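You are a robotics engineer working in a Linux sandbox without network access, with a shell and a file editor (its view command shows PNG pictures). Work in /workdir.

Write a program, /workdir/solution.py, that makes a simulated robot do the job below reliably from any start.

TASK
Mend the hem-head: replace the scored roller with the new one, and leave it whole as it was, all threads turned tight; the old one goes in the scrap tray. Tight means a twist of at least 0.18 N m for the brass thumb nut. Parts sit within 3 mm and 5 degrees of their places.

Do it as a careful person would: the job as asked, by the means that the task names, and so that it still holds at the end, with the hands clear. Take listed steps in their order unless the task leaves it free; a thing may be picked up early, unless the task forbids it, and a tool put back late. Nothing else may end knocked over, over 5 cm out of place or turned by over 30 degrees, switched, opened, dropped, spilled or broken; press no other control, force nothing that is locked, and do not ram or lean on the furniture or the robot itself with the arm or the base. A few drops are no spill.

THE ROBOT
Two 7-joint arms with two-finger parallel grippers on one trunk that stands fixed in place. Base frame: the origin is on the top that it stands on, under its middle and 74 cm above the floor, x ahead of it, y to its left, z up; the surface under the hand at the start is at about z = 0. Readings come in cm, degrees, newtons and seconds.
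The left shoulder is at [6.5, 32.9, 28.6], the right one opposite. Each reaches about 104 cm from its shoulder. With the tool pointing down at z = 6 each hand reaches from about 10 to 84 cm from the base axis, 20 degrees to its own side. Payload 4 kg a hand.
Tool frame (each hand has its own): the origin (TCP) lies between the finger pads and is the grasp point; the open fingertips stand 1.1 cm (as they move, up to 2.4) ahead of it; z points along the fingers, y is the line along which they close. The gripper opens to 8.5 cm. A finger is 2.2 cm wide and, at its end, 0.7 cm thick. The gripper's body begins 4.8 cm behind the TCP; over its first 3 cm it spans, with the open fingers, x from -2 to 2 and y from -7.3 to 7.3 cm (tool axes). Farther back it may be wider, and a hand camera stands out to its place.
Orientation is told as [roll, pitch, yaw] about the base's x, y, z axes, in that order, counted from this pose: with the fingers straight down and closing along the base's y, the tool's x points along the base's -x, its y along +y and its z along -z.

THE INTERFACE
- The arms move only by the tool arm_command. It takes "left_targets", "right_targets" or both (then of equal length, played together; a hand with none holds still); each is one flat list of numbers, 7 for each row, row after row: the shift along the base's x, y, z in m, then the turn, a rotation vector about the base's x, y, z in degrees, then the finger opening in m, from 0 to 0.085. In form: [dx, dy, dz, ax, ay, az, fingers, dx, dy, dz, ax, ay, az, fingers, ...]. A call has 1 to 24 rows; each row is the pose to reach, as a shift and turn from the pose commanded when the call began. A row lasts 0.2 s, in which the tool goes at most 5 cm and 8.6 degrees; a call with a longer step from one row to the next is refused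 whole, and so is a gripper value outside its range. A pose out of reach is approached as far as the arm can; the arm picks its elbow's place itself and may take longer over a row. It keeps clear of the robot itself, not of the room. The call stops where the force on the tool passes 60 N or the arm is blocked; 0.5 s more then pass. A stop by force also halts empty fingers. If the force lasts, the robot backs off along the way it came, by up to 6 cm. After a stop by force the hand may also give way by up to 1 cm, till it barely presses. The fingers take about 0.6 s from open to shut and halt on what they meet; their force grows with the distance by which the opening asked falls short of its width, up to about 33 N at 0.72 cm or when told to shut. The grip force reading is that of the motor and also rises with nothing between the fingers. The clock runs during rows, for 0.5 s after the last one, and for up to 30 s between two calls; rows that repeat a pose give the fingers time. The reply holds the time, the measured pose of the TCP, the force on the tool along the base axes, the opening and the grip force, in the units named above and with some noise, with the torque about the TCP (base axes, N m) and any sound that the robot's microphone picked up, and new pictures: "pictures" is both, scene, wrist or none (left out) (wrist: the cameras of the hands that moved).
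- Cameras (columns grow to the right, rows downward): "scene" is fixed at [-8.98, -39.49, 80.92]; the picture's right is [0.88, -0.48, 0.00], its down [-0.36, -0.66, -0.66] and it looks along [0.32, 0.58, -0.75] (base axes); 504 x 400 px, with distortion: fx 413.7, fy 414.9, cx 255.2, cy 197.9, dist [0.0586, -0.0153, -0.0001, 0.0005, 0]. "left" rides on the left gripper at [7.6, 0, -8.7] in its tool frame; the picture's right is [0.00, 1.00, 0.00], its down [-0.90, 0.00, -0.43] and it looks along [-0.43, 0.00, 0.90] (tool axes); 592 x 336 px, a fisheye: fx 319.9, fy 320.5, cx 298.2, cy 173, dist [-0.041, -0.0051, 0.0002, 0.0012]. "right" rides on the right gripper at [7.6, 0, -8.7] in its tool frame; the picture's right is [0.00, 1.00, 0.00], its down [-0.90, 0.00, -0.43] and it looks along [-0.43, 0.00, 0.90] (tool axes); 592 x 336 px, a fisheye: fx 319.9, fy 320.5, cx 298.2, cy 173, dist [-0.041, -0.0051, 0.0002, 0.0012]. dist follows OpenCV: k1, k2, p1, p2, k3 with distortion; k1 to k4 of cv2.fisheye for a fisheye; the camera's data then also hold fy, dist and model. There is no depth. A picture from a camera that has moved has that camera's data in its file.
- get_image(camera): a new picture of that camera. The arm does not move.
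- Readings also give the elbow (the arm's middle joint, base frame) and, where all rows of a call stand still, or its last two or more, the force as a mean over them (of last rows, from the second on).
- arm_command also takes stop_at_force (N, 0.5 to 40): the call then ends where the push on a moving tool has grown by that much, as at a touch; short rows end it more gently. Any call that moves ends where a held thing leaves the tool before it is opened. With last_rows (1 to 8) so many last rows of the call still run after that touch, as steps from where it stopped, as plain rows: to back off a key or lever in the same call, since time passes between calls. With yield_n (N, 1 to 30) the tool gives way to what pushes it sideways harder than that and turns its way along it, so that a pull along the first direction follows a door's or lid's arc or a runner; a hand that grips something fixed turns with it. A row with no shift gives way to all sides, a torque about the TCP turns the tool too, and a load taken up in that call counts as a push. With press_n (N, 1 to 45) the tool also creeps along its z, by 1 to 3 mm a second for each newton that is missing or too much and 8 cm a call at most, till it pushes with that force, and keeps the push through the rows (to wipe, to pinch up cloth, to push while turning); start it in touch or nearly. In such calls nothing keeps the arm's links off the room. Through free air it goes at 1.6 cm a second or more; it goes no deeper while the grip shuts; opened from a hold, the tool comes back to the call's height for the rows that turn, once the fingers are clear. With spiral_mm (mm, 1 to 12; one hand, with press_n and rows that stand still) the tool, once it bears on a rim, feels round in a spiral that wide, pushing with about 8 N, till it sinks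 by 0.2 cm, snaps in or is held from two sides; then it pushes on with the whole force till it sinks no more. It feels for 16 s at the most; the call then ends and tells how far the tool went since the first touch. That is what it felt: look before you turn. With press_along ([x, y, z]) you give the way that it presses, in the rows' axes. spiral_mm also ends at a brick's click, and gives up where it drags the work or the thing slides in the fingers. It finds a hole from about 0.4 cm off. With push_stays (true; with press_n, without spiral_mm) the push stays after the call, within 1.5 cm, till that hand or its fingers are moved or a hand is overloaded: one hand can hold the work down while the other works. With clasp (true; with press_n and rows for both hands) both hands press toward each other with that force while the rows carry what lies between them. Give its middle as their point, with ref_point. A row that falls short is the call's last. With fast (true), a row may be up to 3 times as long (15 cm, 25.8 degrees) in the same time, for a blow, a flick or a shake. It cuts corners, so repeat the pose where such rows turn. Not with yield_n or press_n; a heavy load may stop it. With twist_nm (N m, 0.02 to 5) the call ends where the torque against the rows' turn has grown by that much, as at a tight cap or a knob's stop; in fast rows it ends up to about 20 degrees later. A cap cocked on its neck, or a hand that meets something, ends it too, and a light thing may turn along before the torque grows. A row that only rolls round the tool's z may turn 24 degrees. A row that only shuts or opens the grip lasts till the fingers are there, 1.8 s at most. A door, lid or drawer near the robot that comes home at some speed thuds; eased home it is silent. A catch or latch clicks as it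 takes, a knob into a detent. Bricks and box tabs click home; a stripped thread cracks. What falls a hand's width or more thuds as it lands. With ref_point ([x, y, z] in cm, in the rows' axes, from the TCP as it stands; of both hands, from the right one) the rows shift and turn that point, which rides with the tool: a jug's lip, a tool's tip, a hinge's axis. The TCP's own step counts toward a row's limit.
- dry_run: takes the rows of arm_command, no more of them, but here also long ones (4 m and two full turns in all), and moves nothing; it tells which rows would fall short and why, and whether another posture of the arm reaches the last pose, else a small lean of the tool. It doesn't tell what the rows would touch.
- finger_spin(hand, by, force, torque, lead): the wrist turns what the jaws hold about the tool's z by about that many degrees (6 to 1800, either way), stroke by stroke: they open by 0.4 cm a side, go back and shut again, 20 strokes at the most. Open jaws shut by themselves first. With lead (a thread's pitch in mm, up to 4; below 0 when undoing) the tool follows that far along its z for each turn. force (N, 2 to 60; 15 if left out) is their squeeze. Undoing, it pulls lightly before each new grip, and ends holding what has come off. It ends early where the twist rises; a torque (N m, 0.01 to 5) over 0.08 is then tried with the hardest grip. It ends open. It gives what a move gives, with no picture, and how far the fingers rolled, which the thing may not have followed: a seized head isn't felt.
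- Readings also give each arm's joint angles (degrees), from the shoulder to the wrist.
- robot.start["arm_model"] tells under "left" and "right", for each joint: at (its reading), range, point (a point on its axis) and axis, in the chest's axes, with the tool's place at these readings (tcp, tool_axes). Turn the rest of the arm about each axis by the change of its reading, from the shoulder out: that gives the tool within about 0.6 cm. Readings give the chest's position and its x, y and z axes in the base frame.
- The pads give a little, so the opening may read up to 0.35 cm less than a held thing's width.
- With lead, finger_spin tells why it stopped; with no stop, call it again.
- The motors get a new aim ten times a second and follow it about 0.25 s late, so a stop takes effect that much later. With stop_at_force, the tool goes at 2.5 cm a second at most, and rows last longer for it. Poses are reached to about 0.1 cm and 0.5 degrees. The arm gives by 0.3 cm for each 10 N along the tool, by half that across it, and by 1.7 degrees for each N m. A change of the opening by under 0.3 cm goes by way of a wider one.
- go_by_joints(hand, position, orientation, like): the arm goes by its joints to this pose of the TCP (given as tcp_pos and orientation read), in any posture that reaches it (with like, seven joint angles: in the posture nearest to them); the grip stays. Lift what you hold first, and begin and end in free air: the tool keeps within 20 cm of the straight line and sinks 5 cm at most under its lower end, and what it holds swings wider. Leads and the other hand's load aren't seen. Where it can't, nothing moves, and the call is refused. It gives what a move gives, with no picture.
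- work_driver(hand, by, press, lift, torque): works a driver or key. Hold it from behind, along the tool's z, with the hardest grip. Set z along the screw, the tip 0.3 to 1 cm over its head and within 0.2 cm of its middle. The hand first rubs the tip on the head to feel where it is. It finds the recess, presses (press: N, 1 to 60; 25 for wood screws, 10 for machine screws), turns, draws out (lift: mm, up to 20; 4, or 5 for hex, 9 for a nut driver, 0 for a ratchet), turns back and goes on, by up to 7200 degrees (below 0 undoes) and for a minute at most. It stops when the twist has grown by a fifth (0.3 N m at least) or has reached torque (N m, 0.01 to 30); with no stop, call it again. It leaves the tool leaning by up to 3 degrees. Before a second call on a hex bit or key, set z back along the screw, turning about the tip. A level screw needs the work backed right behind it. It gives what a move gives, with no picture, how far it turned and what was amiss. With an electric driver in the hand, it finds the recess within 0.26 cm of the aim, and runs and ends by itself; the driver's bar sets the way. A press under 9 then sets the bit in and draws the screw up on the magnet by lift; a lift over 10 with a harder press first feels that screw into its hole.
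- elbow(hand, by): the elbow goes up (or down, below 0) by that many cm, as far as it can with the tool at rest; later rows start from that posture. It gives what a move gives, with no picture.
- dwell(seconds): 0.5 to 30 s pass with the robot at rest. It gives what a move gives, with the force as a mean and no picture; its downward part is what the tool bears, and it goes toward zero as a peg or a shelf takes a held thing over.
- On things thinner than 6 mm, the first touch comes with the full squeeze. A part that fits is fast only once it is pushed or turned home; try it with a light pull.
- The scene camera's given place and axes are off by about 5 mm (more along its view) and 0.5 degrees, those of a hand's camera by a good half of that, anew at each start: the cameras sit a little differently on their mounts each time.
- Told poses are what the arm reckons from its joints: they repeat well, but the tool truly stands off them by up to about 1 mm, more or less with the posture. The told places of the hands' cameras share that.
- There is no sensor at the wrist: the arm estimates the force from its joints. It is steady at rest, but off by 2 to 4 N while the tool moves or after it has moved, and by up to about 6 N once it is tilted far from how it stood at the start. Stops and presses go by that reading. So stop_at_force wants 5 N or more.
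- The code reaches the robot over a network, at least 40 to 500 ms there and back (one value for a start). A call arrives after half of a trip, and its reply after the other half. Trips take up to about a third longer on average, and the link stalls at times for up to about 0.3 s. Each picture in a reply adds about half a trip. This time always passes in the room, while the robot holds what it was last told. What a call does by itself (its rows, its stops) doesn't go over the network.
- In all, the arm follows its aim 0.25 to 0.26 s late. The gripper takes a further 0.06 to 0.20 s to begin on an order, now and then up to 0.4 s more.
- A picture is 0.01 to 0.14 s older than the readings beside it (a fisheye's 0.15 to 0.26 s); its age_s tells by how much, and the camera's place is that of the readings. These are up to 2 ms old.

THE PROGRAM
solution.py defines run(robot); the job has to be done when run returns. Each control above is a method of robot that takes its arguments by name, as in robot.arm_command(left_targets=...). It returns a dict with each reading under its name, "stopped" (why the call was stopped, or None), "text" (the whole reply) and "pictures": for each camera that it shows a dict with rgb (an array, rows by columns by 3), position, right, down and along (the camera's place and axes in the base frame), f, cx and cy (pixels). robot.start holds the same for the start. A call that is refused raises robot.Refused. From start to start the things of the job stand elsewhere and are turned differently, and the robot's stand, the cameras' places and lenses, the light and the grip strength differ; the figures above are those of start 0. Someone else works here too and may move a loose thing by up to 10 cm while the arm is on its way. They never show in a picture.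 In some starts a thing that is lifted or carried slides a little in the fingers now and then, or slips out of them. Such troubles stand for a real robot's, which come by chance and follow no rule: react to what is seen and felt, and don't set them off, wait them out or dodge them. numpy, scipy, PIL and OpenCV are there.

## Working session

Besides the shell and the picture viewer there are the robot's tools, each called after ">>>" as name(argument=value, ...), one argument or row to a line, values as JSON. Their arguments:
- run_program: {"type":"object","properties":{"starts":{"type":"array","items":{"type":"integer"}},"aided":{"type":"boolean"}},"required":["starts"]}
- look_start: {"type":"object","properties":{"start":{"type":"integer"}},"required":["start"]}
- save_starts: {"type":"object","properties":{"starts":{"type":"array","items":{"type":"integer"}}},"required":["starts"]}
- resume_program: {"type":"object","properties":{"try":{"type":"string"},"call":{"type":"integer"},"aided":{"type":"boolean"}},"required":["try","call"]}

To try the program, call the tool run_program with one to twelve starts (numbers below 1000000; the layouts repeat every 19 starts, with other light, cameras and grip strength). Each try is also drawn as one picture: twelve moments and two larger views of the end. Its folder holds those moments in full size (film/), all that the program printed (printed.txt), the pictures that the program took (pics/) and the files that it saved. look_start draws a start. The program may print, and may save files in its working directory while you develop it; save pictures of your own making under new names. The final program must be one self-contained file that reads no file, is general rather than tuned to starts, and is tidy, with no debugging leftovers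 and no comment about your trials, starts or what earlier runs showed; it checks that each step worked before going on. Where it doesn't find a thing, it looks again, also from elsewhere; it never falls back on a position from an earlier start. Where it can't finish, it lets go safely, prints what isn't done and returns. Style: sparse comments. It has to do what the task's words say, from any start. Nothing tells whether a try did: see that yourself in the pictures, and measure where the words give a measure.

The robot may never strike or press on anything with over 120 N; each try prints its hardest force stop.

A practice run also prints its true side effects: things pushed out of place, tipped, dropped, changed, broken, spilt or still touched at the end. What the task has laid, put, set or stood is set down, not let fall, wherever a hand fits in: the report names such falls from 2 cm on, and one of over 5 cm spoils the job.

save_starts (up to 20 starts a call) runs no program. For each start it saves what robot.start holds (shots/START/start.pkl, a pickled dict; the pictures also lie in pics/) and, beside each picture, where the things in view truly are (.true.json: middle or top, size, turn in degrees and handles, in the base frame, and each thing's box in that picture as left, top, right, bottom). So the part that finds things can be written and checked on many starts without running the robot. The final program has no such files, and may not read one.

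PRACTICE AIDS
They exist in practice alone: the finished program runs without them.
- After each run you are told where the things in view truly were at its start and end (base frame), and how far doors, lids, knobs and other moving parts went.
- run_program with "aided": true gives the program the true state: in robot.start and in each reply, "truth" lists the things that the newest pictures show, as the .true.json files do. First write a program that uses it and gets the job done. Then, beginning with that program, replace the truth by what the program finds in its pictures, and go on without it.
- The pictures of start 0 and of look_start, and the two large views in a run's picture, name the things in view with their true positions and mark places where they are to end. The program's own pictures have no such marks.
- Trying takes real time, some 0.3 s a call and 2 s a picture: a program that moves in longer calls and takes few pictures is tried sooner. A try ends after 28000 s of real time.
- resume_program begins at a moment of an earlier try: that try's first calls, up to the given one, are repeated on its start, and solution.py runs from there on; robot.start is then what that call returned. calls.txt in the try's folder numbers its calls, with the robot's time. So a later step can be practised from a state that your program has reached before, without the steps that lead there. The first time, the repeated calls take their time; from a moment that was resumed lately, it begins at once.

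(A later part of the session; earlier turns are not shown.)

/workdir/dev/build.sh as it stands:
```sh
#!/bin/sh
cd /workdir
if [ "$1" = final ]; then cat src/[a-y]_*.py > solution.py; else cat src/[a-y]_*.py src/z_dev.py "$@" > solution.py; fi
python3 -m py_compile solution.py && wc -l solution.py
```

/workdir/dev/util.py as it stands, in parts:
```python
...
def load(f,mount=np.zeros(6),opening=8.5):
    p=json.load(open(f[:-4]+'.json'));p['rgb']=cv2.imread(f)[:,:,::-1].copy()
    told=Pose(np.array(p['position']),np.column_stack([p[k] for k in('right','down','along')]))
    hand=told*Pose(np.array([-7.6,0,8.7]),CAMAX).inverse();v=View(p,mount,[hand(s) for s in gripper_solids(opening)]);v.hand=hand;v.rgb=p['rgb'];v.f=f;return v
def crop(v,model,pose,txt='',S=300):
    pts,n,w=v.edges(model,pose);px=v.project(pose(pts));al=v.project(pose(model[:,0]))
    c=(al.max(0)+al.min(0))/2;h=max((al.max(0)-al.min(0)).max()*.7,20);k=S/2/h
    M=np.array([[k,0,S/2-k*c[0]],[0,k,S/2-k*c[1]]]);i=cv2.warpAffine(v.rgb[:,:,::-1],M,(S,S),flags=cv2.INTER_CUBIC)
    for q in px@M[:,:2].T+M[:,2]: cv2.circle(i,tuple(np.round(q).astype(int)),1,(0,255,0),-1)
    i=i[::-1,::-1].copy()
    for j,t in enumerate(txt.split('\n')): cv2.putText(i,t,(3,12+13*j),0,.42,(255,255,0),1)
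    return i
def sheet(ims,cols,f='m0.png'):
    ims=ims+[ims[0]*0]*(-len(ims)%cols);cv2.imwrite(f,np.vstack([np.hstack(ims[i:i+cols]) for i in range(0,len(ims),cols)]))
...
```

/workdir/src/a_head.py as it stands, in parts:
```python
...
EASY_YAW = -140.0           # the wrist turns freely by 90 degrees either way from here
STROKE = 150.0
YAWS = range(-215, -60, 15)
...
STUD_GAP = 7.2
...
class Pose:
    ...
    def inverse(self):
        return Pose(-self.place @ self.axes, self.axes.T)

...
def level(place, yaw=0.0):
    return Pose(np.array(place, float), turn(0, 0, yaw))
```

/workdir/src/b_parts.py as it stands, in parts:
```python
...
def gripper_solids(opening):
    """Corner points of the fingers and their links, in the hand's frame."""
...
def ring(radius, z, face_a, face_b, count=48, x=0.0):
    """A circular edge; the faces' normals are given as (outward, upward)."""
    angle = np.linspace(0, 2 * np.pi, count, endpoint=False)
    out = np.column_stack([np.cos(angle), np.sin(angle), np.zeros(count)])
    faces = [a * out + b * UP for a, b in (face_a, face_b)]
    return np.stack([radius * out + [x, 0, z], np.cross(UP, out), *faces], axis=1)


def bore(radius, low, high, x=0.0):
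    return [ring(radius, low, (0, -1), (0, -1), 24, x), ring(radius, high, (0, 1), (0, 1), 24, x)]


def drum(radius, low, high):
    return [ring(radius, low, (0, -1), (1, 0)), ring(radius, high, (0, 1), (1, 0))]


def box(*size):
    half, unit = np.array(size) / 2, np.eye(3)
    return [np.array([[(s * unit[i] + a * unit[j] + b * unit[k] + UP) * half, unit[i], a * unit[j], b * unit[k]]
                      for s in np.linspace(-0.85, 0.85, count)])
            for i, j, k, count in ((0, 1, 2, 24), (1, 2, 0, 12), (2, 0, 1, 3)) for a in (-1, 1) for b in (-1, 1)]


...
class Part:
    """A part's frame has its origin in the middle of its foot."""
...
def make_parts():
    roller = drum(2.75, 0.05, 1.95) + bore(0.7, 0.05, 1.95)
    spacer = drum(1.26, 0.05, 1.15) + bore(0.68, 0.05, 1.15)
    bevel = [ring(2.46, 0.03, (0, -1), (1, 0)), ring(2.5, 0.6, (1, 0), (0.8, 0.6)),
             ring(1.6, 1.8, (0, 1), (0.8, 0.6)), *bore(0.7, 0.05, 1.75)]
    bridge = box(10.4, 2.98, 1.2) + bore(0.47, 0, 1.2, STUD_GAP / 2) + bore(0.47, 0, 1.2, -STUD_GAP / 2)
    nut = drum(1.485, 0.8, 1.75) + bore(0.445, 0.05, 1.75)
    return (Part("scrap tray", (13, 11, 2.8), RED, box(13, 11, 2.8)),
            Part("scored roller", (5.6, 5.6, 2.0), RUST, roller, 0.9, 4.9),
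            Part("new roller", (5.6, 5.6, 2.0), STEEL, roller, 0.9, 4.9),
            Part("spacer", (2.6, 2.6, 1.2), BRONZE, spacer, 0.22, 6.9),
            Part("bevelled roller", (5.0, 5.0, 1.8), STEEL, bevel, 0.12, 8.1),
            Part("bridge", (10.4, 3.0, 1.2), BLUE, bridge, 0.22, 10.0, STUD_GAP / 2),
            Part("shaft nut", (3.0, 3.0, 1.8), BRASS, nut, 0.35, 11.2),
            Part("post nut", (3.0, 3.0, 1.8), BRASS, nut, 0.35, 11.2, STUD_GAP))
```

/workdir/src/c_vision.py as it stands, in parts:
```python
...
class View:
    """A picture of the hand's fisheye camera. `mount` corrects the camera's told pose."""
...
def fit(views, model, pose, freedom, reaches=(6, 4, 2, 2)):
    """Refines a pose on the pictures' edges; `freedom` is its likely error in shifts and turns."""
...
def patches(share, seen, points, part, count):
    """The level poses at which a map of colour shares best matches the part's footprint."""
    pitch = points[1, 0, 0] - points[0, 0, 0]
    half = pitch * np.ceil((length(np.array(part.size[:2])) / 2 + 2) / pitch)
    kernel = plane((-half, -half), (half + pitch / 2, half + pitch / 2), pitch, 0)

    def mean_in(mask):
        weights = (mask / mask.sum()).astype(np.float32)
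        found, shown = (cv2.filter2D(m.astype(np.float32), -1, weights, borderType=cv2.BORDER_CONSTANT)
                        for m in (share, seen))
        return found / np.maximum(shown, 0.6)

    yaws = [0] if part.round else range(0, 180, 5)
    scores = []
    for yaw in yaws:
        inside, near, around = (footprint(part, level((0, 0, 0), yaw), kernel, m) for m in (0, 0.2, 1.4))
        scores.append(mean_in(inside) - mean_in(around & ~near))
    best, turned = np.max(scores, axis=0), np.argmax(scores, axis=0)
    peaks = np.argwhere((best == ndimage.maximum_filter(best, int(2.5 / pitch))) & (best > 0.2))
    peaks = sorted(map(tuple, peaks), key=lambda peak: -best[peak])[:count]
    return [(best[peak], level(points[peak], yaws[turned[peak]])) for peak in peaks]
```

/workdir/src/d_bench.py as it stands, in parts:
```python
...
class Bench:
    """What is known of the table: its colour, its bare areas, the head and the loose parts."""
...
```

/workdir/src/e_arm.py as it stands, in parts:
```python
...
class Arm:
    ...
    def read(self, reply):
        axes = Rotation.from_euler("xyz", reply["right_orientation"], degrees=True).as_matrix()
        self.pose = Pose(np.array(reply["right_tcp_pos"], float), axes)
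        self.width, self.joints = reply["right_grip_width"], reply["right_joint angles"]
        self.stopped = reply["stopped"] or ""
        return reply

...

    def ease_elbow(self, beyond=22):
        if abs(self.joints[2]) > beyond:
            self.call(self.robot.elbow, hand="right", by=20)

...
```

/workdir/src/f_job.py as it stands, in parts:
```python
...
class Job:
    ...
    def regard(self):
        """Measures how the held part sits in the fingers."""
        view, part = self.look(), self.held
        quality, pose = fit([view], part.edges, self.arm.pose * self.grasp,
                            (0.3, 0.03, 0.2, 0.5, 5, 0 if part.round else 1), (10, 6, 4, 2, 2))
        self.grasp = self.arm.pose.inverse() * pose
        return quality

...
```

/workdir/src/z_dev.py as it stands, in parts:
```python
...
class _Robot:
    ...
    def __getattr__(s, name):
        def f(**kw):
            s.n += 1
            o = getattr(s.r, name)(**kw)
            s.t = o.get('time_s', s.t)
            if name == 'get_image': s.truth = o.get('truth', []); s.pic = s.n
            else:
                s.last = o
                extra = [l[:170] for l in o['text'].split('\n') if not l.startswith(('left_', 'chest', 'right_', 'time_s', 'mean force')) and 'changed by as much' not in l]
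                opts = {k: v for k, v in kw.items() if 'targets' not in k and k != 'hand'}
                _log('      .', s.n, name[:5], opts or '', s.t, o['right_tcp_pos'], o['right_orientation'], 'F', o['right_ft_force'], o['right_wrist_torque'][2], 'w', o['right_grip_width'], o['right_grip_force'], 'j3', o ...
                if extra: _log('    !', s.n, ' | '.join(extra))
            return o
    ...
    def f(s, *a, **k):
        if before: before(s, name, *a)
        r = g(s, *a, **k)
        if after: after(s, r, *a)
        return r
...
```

```bash
cd /workdir && sed -i "s/'time_s', 'mean force'))/'time_s', 'mean force', 'right joints allow'))/; s/'j3', o\['right_joint angles'\]\[2\]/'j', np.round(o['right_joint angles']).astype(int).tolist()/" src/z_dev.py && grep '^      \.' runs/011_start0/log.txt | awk '$2>=23 && $2<=34 || $2>=52 && $2<=82 || $2>=108 && $2<=128' | cut -c8-200
```

```text
 23 arm_c  30.6 [19.08, 9.86, 17.01] [0.2, 0.2, -62.0] F [-0.2, 0.1, -0.1] -0.02 w 8.51 0.1 j3 -17.7 
 24 dwell {'seconds': 0.5} 31.7 [19.07, 9.87, 17.02] [0.2, 0.2, -62.2] F [0.0, -0.2, -0.4] -0.03 w 8.51 0.1 j3 -17.6 
 26 arm_c  36.9 [18.97, 13.17, 16.69] [0.0, 0.0, -140.1] F [0.8, -0.4, 0.5] -0.08 w 4.51 0.3 j3 3.5 
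 27 arm_c {'stop_at_force': 8} 38.8 [18.96, 13.24, 13.89] [0.0, 0.0, -140.0] F [0.3, 0.1, 0.0] -0.01 w 4.51 0.0 j3 3.2 
 28 arm_c  40.0 [18.97, 13.22, 13.88] [-0.1, 0.0, -140.0] F [-0.2, 0.2, 0.2] -0.01 w 2.91 33.0 j3 3.2 
 29 arm_c  42.3 [18.93, 13.24, 13.88] [-0.2, 0.0, 145.2] F [1.2, -0.2, 1.3] -0.14 w 3.92 0.0 j3 60.2 
 30 arm_c  45.5 [18.99, 13.16, 13.93] [0.3, 0.2, -64.6] F [-3.1, -1.6, -0.1] -0.01 w 2.97 32.7 j3 -55.9 
 31 arm_c  48.5 [18.9, 13.25, 13.9] [-0.2, 0.2, 144.9] F [0.8, 0.3, -0.3] -0.13 w 3.89 0.2 j3 62.0 
 32 arm_c  51.6 [18.99, 13.16, 14.04] [0.4, 0.0, -64.7] F [1.0, -3.3, 0.3] -0.14 w 2.97 32.7 j3 -54.1 
 33 arm_c  54.7 [18.93, 13.24, 13.93] [-0.2, 0.0, 144.9] F [0.7, -0.8, 0.5] -0.07 w 3.89 0.0 j3 62.0 
 34 arm_c  57.9 [18.99, 13.18, 14.09] [0.2, 0.0, -64.8] F [-0.6, -2.6, 0.2] -0.05 w 2.97 32.5 j3 -54.2 
 52 arm_c  114.6 [18.99, 13.19, 14.51] [0.2, 0.2, -64.7] F [-0.4, -2.2, -0.8] 0.04 w 2.88 33.0 j3 -54.7 
 53 arm_c  117.9 [18.9, 13.24, 14.51] [-0.2, 0.1, 144.9] F [0.3, -0.3, -0.7] -0.08 w 3.92 0.0 j3 61.8 
 54 arm_c  121.1 [18.96, 13.2, 14.57] [0.0, 0.1, -64.7] F [-0.4, -1.2, 0.2] -0.15 w 2.88 32.9 j3 -54.5 
 55 arm_c {'stop_at_force': 6} 122.5 [18.96, 13.2, 14.57] [0.0, 0.1, -64.8] F [0.3, -1.0, 0.2] -0.16 w 2.88 32.4 j3 -54.3 STOP
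 56 arm_c  123.3 [18.96, 13.2, 14.57] [0.0, 0.1, -64.8] F [0.5, -0.5, -0.1] -0.13 w 2.88 33.0 j3 -54.3 
 57 arm_c  126.5 [18.93, 13.23, 14.62] [0.1, -0.2, 145.0] F [-0.1, -0.9, 0.1] 0.0 w 3.92 0.0 j3 63.6 
 58 arm_c  129.7 [18.99, 13.16, 14.65] [0.2, -0.2, -64.9] F [-0.5, -3.1, 0.4] -0.21 w 2.88 32.7 j3 -53.1 
 59 arm_c {'stop_at_force': 6} 131.2 [18.99, 13.16, 14.65] [0.2, -0.2, -65.0] F [0.2, -1.5, 0.3] -0.16 w 2.88 32.8 j3 -52.9 STOP
 60 arm_c  132.0 [18.99, 13.16, 14.65] [0.2, -0.2, -65.0] F [-0.1, -0.6, 0.5] -0.19 w 2.88 32.4 j3 -52.9 
 61 arm_c  135.1 [18.91, 13.19, 14.67] [0.2, 0.0, 145.0] F [0.4, -0.6, 0.2] 0.05 w 3.92 0.0 j3 63.1 
 62 arm_c  138.3 [18.96, 13.24, 14.71] [0.0, -0.3, -65.0] F [0.5, -0.8, 0.1] -0.06 w 2.88 32.5 j3 -53.2 
 63 arm_c {'stop_at_force': 6} 139.7 [18.96, 13.22, 15.11] [0.0, -0.1, -64.9] F [0.3, -0.6, -0.2] -0.12 w 2.88 33.0 j3 -53.4 
 64 arm_c  143.0 [26.49, -6.06, 8.64] [0.0, -0.1, -139.9] F [-0.2, -1.3, -0.7] -0.01 w 2.88 33.2 j3 -32.6 
 65 elbow {'by': 20} 144.1 [26.47, -6.02, 8.64] [0.0, -0.1, -139.8] F [0.1, -1.0, -1.2] -0.06 w 2.88 32.9 j3 -24.5 
 66 dwell {'seconds': 0.5} 145.2 [26.47, -6.02, 8.64] [0.0, -0.1, -139.9] F [0.5, -0.8, -1.2] -0.06 w 2.88 32.6 j3 -24.6 
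 68 dwell {'seconds': 0.5} 146.4 [26.48, -6.02, 8.64] [0.0, -0.1, -139.9] F [0.4, -0.5, -1.0] -0.07 w 2.88 32.8 j3 -24.6 
 70 arm_c  147.7 [26.57, -5.92, 5.8] [-0.3, -1.0, -140.0] F [1.2, 0.1, -0.6] -0.01 w 2.88 32.6 j3 -21.9 
 71 arm_c {'stop_at_force': 6} 149.6 [26.55, -6.0, 3.3] [-0.3, -1.0, -139.9] F [-0.6, 0.3, -0.4] -0.03 w 2.88 32.5 j3 -18.6 
 72 arm_c {'stop_at_force': 6} 151.6 [26.59, -5.95, 2.8] [-0.3, -1.0, -139.9] F [-0.9, -0.7, 0.4] -0.11 w 2.88 33.3 j3 -17.9 STOP
 73 arm_c  152.5 [26.59, -5.95, 2.79] [-0.3, -1.0, -139.9] F [-0.4, -0.4, -0.5] -0.1 w 4.51 0.0 j3 -17.9 
 74 arm_c  154.0 [26.48, -6.1, 5.56] [-0.3, -1.0, -139.9] F [-0.3, -0.7, 0.4] 0.01 w 4.51 0.0 j3 -21.4 
 75 arm_c  156.6 [18.85, 6.03, 16.77] [0.3, -0.2, -140.0] F [-0.8, -1.0, 0.1] -0.18 w 4.51 0.2 j3 -28.6 
 76 elbow {'by': 20} 157.9 [18.87, 5.98, 16.76] [0.2, -0.2, -140.1] F [0.6, -0.5, -0.6] -0.15 w 4.51 0.1 j3 -15.9 
 77 arm_c {'stop_at_force': 8} 160.6 [18.94, 6.03, 14.0] [0.2, -0.2, -140.1] F [0.7, -0.7, 0.5] -0.06 w 4.51 0.0 j3 -15.2 
 78 arm_c  161.8 [18.97, 5.99, 13.99] [0.2, -0.2, -140.0] F [2.4, -2.0, 1.2] -0.04 w 2.91 33.0 j3 -15.2 
 79 arm_c  163.9 [18.95, 6.02, 13.86] [-0.2, 0.3, 144.8] F [-0.5, 0.9, -0.4] -0.08 w 3.95 0.0 j3 43.5 
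 80 arm_c  167.0 [18.96, 5.99, 14.0] [0.1, 0.0, -65.0] F [0.4, -1.9, 0.3] -0.12 w 2.97 32.7 j3 -71.0 
 81 arm_c  170.0 [18.92, 6.03, 14.0] [-0.1, 0.1, 144.9] F [-0.6, 0.3, 0.8] -0.09 w 3.89 0.1 j3 45.5 
 82 arm_c  173.1 [18.99, 5.95, 14.03] [0.3, 0.1, -64.7] F [-0.6, -4.5, -0.7] 0.02 w 2.97 32.7 j3 -70.1 
 108 arm_c  253.3 [18.97, 5.99, 14.64] [0.2, 0.0, -65.1] F [1.2, -2.7, 0.5] -0.07 w 2.88 32.6 j3 -51.4 
 109 arm_c {'stop_at_force': 6} 254.7 [18.97, 5.98, 14.64] [0.2, 0.0, -65.2] F [1.2, -1.6, 1.0] -0.09 w 2.88 32.7 j3 -51.2 STOP
 110 arm_c  255.5 [18.97, 5.98, 14.64] [0.3, 0.0, -65.2] F [2.4, -2.1, 0.8] -0.09 w 2.88 32.5 j3 -51.2 
 111 arm_c  258.5 [18.93, 6.04, 14.65] [0.1, 0.2, 144.9] F [1.1, 0.2, 0.7] -0.12 w 3.92 0.1 j3 67.2 
 112 arm_c  261.8 [18.98, 5.99, 14.68] [-0.1, 0.2, -65.1] F [1.0, -0.1, 0.9] -0.15 w 2.88 32.7 j3 -50.6 
 113 arm_c {'stop_at_force': 6} 263.1 [18.91, 6.02, 15.1] [-0.1, 0.2, -65.2] F [-0.4, 0.3, -0.7] -0.07 w 2.88 32.6 j3 -50.8 
 114 arm_c  265.8 [30.56, -0.47, 8.68] [0.0, 0.1, -124.8] F [0.5, -0.9, -0.3] -0.19 w 2.88 32.5 j3 -29.7 
 115 elbow {'by': 20} 266.8 [30.55, -0.46, 8.7] [0.0, 0.1, -124.7] F [0.3, -0.3, -0.3] -0.11 w 2.88 32.6 j3 -23.8 
 116 dwell {'seconds': 0.5} 267.9 [30.55, -0.46, 8.69] [0.0, 0.1, -124.8] F [0.5, -0.4, -0.7] -0.11 w 2.88 33.0 j3 -23.8 
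 118 dwell {'seconds': 0.5} 269.1 [30.55, -0.46, 8.7] [0.0, 0.1, -124.8] F [0.3, -0.4, -0.8] -0.1 w 2.88 32.3 j3 -23.8 
 120 arm_c  270.4 [30.54, -0.51, 5.77] [0.2, -2.7, -125.2] F [1.0, -0.4, 0.1] -0.04 w 2.88 32.6 j3 -21.9 
 121 arm_c {'stop_at_force': 6} 272.5 [30.59, -0.48, 3.24] [0.2, -2.7, -125.2] F [0.0, 0.1, -1.3] -0.06 w 2.88 33.1 j3 -20.0 
 122 arm_c {'stop_at_force': 6} 274.4 [30.58, -0.48, 2.8] [0.1, -2.7, -125.2] F [-0.5, 0.9, 1.0] -0.08 w 2.88 32.5 j3 -19.7 STOP
 123 arm_c  275.3 [30.58, -0.48, 2.79] [0.1, -2.7, -125.2] F [0.0, 0.7, -0.1] -0.07 w 4.51 0.1 j3 -19.7 
 124 arm_c  276.1 [30.57, -0.51, 5.59] [0.2, -2.6, -125.2] F [0.6, 0.8, 0.9] 0.03 w 4.51 0.1 j3 -21.6 
 125 arm_c  278.8 [18.95, 9.68, 14.74] [0.1, 0.0, -90.2] F [-0.3, -0.9, 0.7] 0.04 w 4.51 0.0 j3 -35.0 
 126 elbow {'by': 20} 280.4 [18.96, 9.66, 14.77] [0.1, 0.1, -90.2] F [0.6, -0.1, 1.6] 0.09 w 4.51 0.0 j3 -13.3 
 127 arm_c {'stop_at_force': 8} 282.0 [18.9, 9.62, 12.56] [0.1, 0.0, -90.2] F [-0.7, 0.0, 1.4] -0.02 w 4.51 0.1 j3 -11.6 
 128 arm_c  284.0 [18.94, 9.67, 12.59] [0.1, 0.0, -90.2] F [-0.6, 0.1, 1.4] -0.03 w 3.0 33.0 j3 -11.6 
```

```bash
cd /workdir && cat >> dev/util.py <<'E'
def looks(run):
    out={}
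    for e in pickle.load(open(f'{run}/events.pkl','rb')):
        if e[0]=='look':
            s=e[3];f=f'{run}/pics/{e[1]:03d}_right.png';p=json.load(open(f[:-4]+'.json'));p['rgb']=cv2.imread(f)[:,:,::-1].copy()
            hand=Pose(*s['hand']);v=View(p,s['mount'],[hand(x) for x in gripper_solids(s['width'])]);v.hand=hand;v.rgb=p['rgb'];v.s=s;v.truth=e[2];v.n=e[1];v.run=run;out[e[1]]=v
    return out
def bench_of(v):
    parts=make_parts();b=Bench(parts);s=v.s
    for p in parts: p.pose=s['poses'][p.name] and Pose(*s['poses'][p.name])
    b.head=Pose(*s['head']);b.table_tint=s['tint'];b.bare=np.unpackbits(s['bare'])[:b.bare.size].reshape(b.bare.shape)>0;b.leaflet=s['leaflet'].astype(float)
    return b,{p.name:p for p in parts}
def desc(p): return f"{p.place.round(2)} {Rotation.from_matrix(p.axes).as_euler('xyz', degrees=True).round(1)}"
E
ls runs/011_start0/pics | grep png | tr '\n' ' '; cat > dev/t2.py <<'E'
exec(open('dev/util.py').read())
L=looks('runs/011_start0');P={p.name:p for p in make_parts()};ims=[]
for n in (69,134,148,162,175,190):
    v=L[n];p=P[v.s['held']];q,pose=fit([v],p.edges,v.hand*Pose(*v.s['grasp']),(.3,.1,0,0,0,0));ims.append(crop(v,p.edges,pose,f'{p.name} {q:.2f}\n'+desc(v.hand.inverse()*pose),350))
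for n,name,xy in ((184,'new roller',(30.85,8)),(199,'spacer',(23.85,-12.05))):
    v=L[n];p=P[name];q,pose=fit([v],p.edges,level((*xy,0)),(.3,.3,0,0,0,0));ims.append(crop(v,p.edges,pose,f'{p.name} {q:.2f}\n'+desc(pose),350))
sheet(ims,4)
E
python3 dev/t2.py
```

```text
000_left.png 000_right.png 000_scene.png 005_right.png 009_right.png 012_right.png 016_right.png 019_right.png 023_right.png 026_right.png 030_right.png 089_right.png 091_right.png 149_right.png 152_right.png 166_right.png 168_right.png 181_right.png 183_right.png 197_right.png 199_right.png 213_right.png 222_right.png 229_right.png 239_right.png 245_right.png Traceback (most recent call last):
  File "/workdir/dev/t2.py", line 2, in <module>
    L=looks('runs/011_start0');P={p.name:p for p in make_parts()};ims=[]
  File "<string>", line 32, in looks
FileNotFoundError: [Errno 2] No such file or directory: 'runs/011_start0/pics/004_right.json'
```

View /workdir/m0.png

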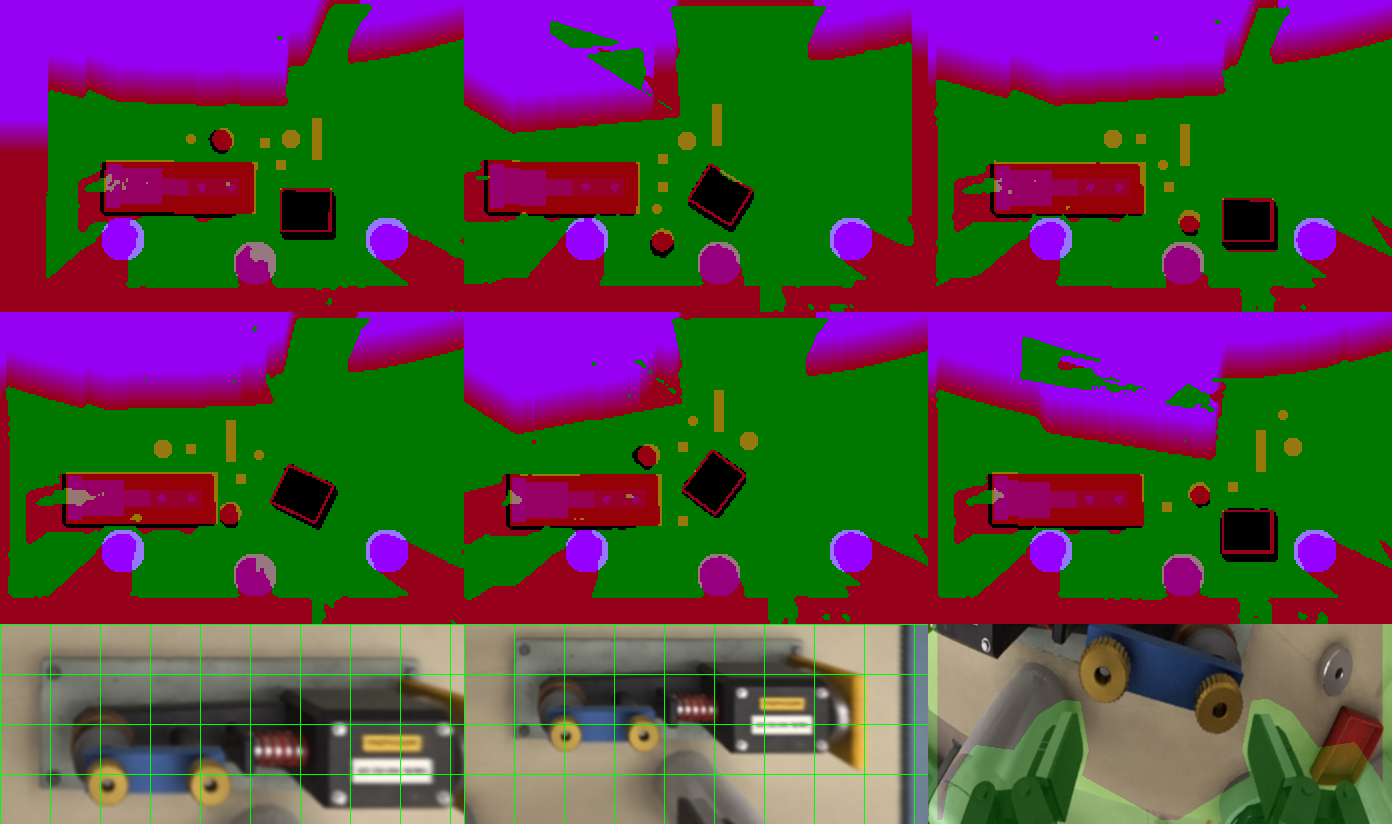

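```bash
cd /workdir && head -12 runs/011_start0/calls.txt | cut -c1-120; python3 - <<'E'
p='/workdir/dev/util.py';s=open(p).read()
s=s.replace("    out={}\n    for e in pickle","    out={};fs=iter(sorted(glob.glob(f'{run}/pics/*_right.png'),key=lambda f:int(os.path.basename(f).split('_')[0]))[1:])\n    for e in pickle").replace("f=f'{run}/pics/{e[1]:03d}_right.png';","f=next(fs);").replace("v.n=e[1];","v.n=e[1];v.f=f;")
open(p,'w').write(s)
E
python3 dev/t2.py && echo ok
```

```text
1 2.5 s arm_command
2 5.5 s arm_command
3 6.5 s dwell
4 6.6 s get_image
5 9.6 s arm_command
6 10.7 s dwell
7 10.7 s get_image
8 13.7 s arm_command
9 14.8 s dwell
10 14.8 s get_image
11 18.3 s arm_command
12 19.4 s dwell
ok
```

View /workdir/m0.png

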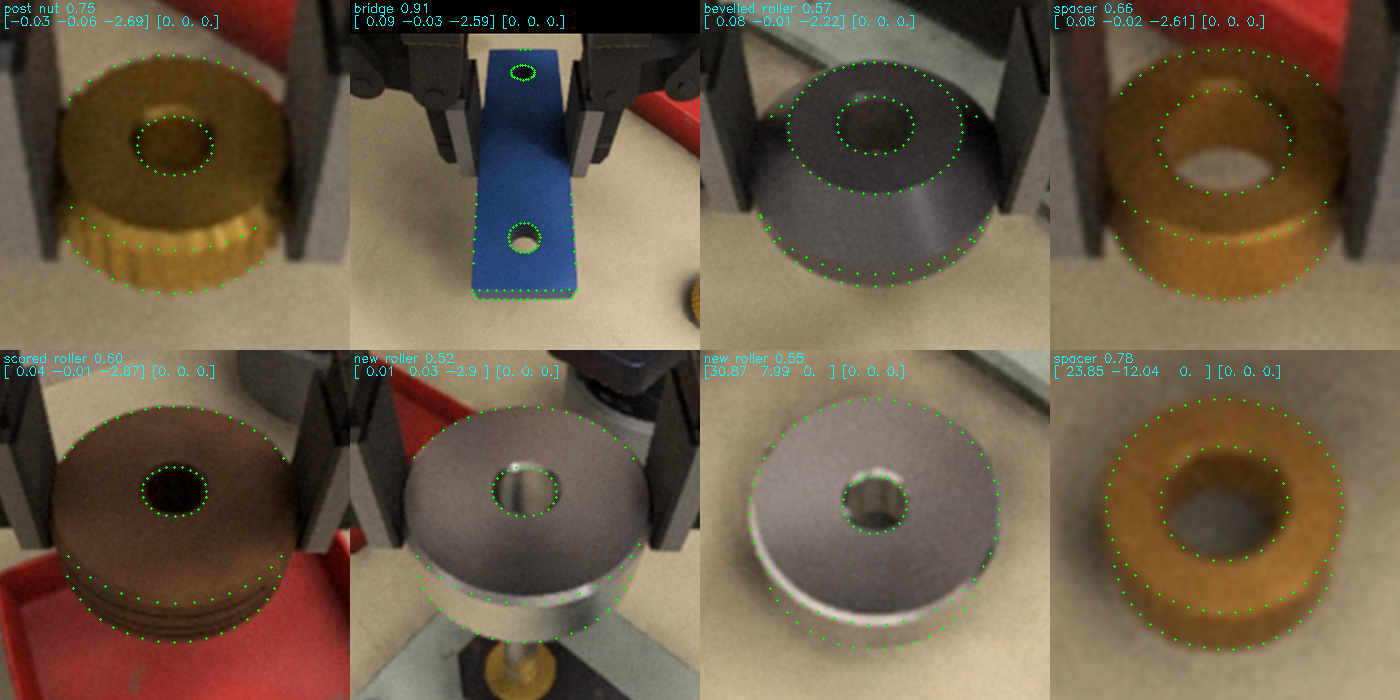

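```bash
cd /workdir && python3 - <<'E'
p='/workdir/src/b_parts.py';s=open(p).read()
a=s.index("def drum(");b=s.index("def box(")
s=s[:a]+'''def turned(*profile):
    """The edges of a round body whose outer wall runs upward through these (radius, height) corners."""
    faces = [(0, -1), *(np.diff(profile, axis=0)[:, ::-1] * [1, -1]), (0, 1)]
    return [ring(*corner, below, above) for corner, below, above in zip(profile, faces, faces[1:])]


def drum(radius, low, high, chamfer):
    return turned((radius - chamfer, low), (radius, low + chamfer), (radius, high - chamfer), (radius - chamfer, high))


'''+s[b:]
a=s.index("    roller = drum");b=s.index("    return (Part(")
s=s[:a]+'''    roller = drum(2.79, 0, 2, 0.1) + bore(0.7, 0.05, 1.95)
    spacer = drum(1.3, 0, 1.2, 0.08) + bore(0.7, 0.05, 1.15)
    bevel = turned((2.42, 0), (2.5, 0.08), (2.5, 0.6), (1.6, 1.8)) + bore(0.7, 0.05, 1.75)
    bridge = box(10.4, 2.98, 1.2) + bore(0.47, 0, 1.2, STUD_GAP / 2) + bore(0.47, 0, 1.2, -STUD_GAP / 2)
    nut = drum(1.5, 0.75, 1.8, 0.1) + bore(0.445, 0.05, 1.75)
'''+s[b:]
open(p,'w').write(s)
p='/workdir/src/c_vision.py';s=open(p).read()
s=s.replace("best, turned = np.max","best, which = np.max").replace("yaws[turned[peak]]","yaws[which[peak]]")
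open(p,'w').write(s)
p='/workdir/src/f_job.py';s=open(p).read()
s=s.replace("(0.3, 0.03, 0.2, 0.5, 5, 0 if part.round else 1)","(0.3, 0, 0, 0, 0, 0)")
open(p,'w').write(s)
p='/workdir/src/a_head.py';s=open(p).read()
s=s.replace("STROKE = 150.0","STROKE = 120.0")
open(p,'w').write(s)
p='/workdir/src/e_arm.py';s=open(p).read()
s=s.replace("beyond=22","beyond=28")
open(p,'w').write(s)
E
dev/build.sh
```

```text
1022 solution.py
```

>>> run_program(
  starts=[0,1,2,3,4,5],
  aided=true,
)

```text
start 0: the program ran to its end; ended at 417 s after 218 calls; force stops 0; side effects: head spacer is still touched; picture: runs/012_start0/film.png
truly, at the start (base frame, cm): new roller middle [30.9, 8.0, 1.0], turned -179.0 degrees; bevelled pre-hem roller middle [19.0, 6.0, 9.0], turned -90.0 degrees; blue bearing bridge middle [19.0, 9.6, 10.6], turned -90.0 degrees; brass thumb nut middle [19.0, 6.0, 12.1], turned -90.0 degrees; brass thumb nut middle [19.0, 13.2, 12.1], turned -90.0 degrees; scored roller middle [19.0, 6.0, 5.9], turned -90.0 degrees; scrap tray top [13.3, -12.7, 0.4], turned -91.0 degrees; leaflet middle [49.3, 12.5, 13.3], turned -92.0 degrees; scrap tray middle [13.3, -12.7, 1.4], turned -91.0 degrees
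truly, at the end (base frame, cm): new roller middle [19.0, 6.0, 5.9], turned -179.0 degrees; bronze spacer middle [19.0, 6.1, 10.4], turned -92.0 degrees; bevelled pre-hem roller middle [31.6, 17.1, 0.9], turned -29.0 degrees; blue bearing bridge middle [31.6, -16.0, 0.6], turned -140.0 degrees; brass thumb nut middle [30.1, -2.5, 0.9], turned -50.0 degrees; brass thumb nut middle [25.0, -7.0, 0.9], turned -35.0 degrees; scored roller middle [13.2, -12.7, 1.4], turned -149.0 degrees; scrap tray top [13.3, -12.7, 0.4], turned -91.0 degrees; scrap tray middle [13.3, -12.7, 1.4], turned -91.0 degrees; leaflet middle [49.3, 12.5, 13.3], turned -92.0 degrees
Not done: the spacer did not go down to its seat.
calls 218 t 416.9 cpu 7

start 1: the program ran to its end; ended at 749 s after 364 calls; force stops 0; side effects: head bridge is still touched; picture: runs/012_start1/film.png
truly, at the start (base frame, cm): new roller middle [32.5, 15.6, 1.0], turned 160.0 degrees; bevelled pre-hem roller middle [19.0, 16.0, 9.0], turned -90.0 degrees; blue bearing bridge middle [19.0, 19.6, 10.6], turned -90.0 degrees; brass thumb nut middle [19.0, 16.0, 12.1], turned -90.0 degrees; brass thumb nut middle [19.0, 23.2, 12.1], turned -90.0 degrees; scored roller middle [19.0, 16.0, 5.9], turned -90.0 degrees; scrap tray top [11.0, -16.0, 0.4], turned -90.0 degrees; leaflet middle [52.2, 20.0, 13.3], turned -90.0 degrees
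truly, at the end (base frame, cm): new roller middle [19.0, 16.0, 5.9], turned 145.0 degrees; bevelled pre-hem roller middle [19.0, 16.0, 9.0], turned -75.0 degrees; blue bearing bridge middle [18.9, 19.7, 10.6], turned -89.0 degrees; brass thumb nut middle [19.0, 16.0, 12.1], turned 1.0 degrees; brass thumb nut middle [19.0, 23.2, 12.6], turned 25.0 degrees; scored roller middle [10.8, -16.2, 1.4], turned -103.0 degrees; scrap tray top [11.0, -16.0, 0.4], turned -90.0 degrees; leaflet middle [52.2, 20.0, 13.3], turned -90.0 degrees; scrap tray middle [11.0, -16.0, 1.4], turned -90.0 degrees
Not done: the post nut does not catch its thread.
calls 364 t 749.1 cpu 8

start 2: the program ran to its end; ended at 838 s after 403 calls; force stops 0; side effects: none; picture: runs/012_start2/film.png
truly, at the start (base frame, cm): new roller middle [24.1, -3.2, 1.0], turned -87.0 degrees; bevelled pre-hem roller middle [19.0, 16.0, 9.0], turned -90.0 degrees; blue bearing bridge middle [19.0, 19.6, 10.6], turned -90.0 degrees; brass thumb nut middle [19.0, 16.0, 12.1], turned -90.0 degrees; brass thumb nut middle [19.0, 23.2, 12.1], turned -90.0 degrees; scored roller middle [19.0, 16.0, 5.9], turned -90.0 degrees; scrap tray top [11.0, -16.0, 0.4], turned -90.0 degrees; leaflet middle [41.7, 25.1, 13.3], turned -104.0 degrees; scrap tray middle [11.0, -16.0, 1.4], turned -90.0 degrees
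truly, at the end (base frame, cm): new roller middle [19.0, 16.0, 5.9], turned -102.0 degrees; bevelled pre-hem roller middle [19.0, 16.0, 9.0], turned 15.0 degrees; blue bearing bridge middle [19.1, 19.7, 10.6], turned -90.0 degrees; brass thumb nut middle [19.0, 16.0, 12.1], turned 16.0 degrees; brass thumb nut middle [19.0, 23.2, 12.1], turned -23.0 degrees; scored roller middle [11.0, -16.6, 1.4], turned -102.0 degrees; scrap tray top [11.0, -16.0, 0.4], turned -90.0 degrees; leaflet middle [47.1, 23.4, 13.3], turned -91.0 degrees; scrap tray middle [11.0, -16.0, 1.4], turned -90.0 degrees
calls 403 t 837.8 cpu 9

start 3: the program ran to its end; ended at 905 s after 397 calls; force stops 0; side effects: none; picture: runs/012_start3/film.png
truly, at the start (base frame, cm): new roller middle [29.6, -2.8, 1.0], turned -148.0 degrees; bevelled pre-hem roller middle [19.0, 16.0, 9.0], turned -90.0 degrees; blue bearing bridge middle [19.0, 19.6, 10.6], turned -90.0 degrees; brass thumb nut middle [19.0, 16.0, 12.1], turned -90.0 degrees; brass thumb nut middle [19.0, 23.2, 12.1], turned -90.0 degrees; scored roller middle [19.0, 16.0, 5.9], turned -90.0 degrees; scrap tray top [11.0, -16.0, 0.4], turned -90.0 degrees; leaflet middle [51.6, 9.9, 13.3], turned -91.0 degrees; scrap tray middle [11.0, -16.0, 1.4], turned -90.0 degrees
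truly, at the end (base frame, cm): new roller middle [19.0, 16.0, 5.9], turned -148.0 degrees; bevelled pre-hem roller middle [19.0, 16.1, 9.0], turned -89.0 degrees; blue bearing bridge middle [19.1, 19.7, 10.6], turned -90.0 degrees; brass thumb nut middle [19.0, 16.0, 12.1], turned 1.0 degrees; brass thumb nut middle [19.0, 23.2, 12.1], turned 0.0 degrees; scored roller middle [10.8, -16.3, 1.4], turned -164.0 degrees; scrap tray top [11.0, -16.0, 0.4], turned -90.0 degrees; leaflet middle [51.6, 9.9, 13.3], turned -91.0 degrees; scrap tray middle [11.0, -16.0, 1.4], turned -90.0 degrees
calls 397 t 905.2 cpu 8

start 4: the program ran to its end; ended at 46 s after 26 calls; force stops 0; side effects: none; picture: runs/012_start4/film.png
truly, at the start (base frame, cm): new roller middle [5.8, 14.2, 1.0], turned 132.0 degrees; bevelled pre-hem roller middle [19.0, 26.0, 9.0], turned -90.0 degrees; blue bearing bridge middle [19.0, 29.6, 10.6], turned -90.0 degrees; brass thumb nut middle [19.0, 26.0, 12.1], turned -90.0 degrees; brass thumb nut middle [19.0, 33.2, 12.1], turned -90.0 degrees; scored roller middle [19.0, 26.0, 5.9], turned -90.0 degrees; scrap tray top [17.0, -0.3, 0.4], turned 58.0 degrees; leaflet middle [44.1, 31.3, 13.3], turned -85.0 degrees; scrap tray middle [17.0, -0.3, 1.4], turned 58.0 degrees
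truly, at the end (base frame, cm): new roller middle [5.8, 14.2, 1.0], turned 132.0 degrees; bevelled pre-hem roller middle [19.0, 26.0, 9.0], turned -90.0 degrees; blue bearing bridge middle [19.0, 29.6, 10.6], turned -90.0 degrees; brass thumb nut middle [19.0, 26.0, 12.1], turned -90.0 degrees; brass thumb nut middle [19.0, 33.2, 12.1], turned -90.0 degrees; scored roller middle [19.0, 26.0, 5.9], turned -90.0 degrees; scrap tray top [17.0, -0.3, 0.4], turned 58.0 degrees; leaflet middle [44.1, 31.3, 13.3], turned -85.0 degrees; scrap tray middle [17.0, -0.3, 1.4], turned 58.0 degrees
Not done: a pose is out of reach.
calls 26 t 46.4 cpu 5

start 5: the program ran to its end; ended at 275 s after 128 calls; force stops 0; side effects: none; picture: runs/012_start5/film.png
truly, at the start (base frame, cm): new roller middle [10.7, -1.6, 1.0], turned -69.0 degrees; bevelled pre-hem roller middle [19.0, 16.0, 9.0], turned -90.0 degrees; blue bearing bridge middle [19.0, 19.6, 10.6], turned -90.0 degrees; brass thumb nut middle [19.0, 16.0, 12.1], turned -90.0 degrees; brass thumb nut middle [19.0, 23.2, 12.1], turned -90.0 degrees; scored roller middle [19.0, 16.0, 5.9], turned -90.0 degrees; scrap tray top [11.0, -16.0, 0.4], turned -90.0 degrees; leaflet middle [50.6, 11.0, 13.3], turned -87.0 degrees
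truly, at the end (base frame, cm): new roller middle [10.7, -1.6, 1.0], turned -69.0 degrees; bronze spacer middle [19.0, 16.0, 7.5], turned -90.0 degrees; bevelled pre-hem roller middle [19.0, 16.0, 9.0], turned -90.0 degrees; blue bearing bridge middle [19.0, 19.6, 10.6], turned -90.0 degrees; brass thumb nut middle [20.1, 10.8, 2.1], turned 3.0 degrees; brass thumb nut middle [19.0, 2.1, 0.9], turned -36.0 degrees; scored roller middle [19.0, 16.0, 5.9], turned -90.0 degrees; scrap tray top [11.0, -16.0, 0.4], turned -90.0 degrees; leaflet middle [50.6, 11.0, 13.3], turned -87.0 degrees; scrap tray middle [11.0, -16.0, 1.4], turned -90.0 degrees
Not done: the part left the fingers.
calls 128 t 274.6 cpu 6
```

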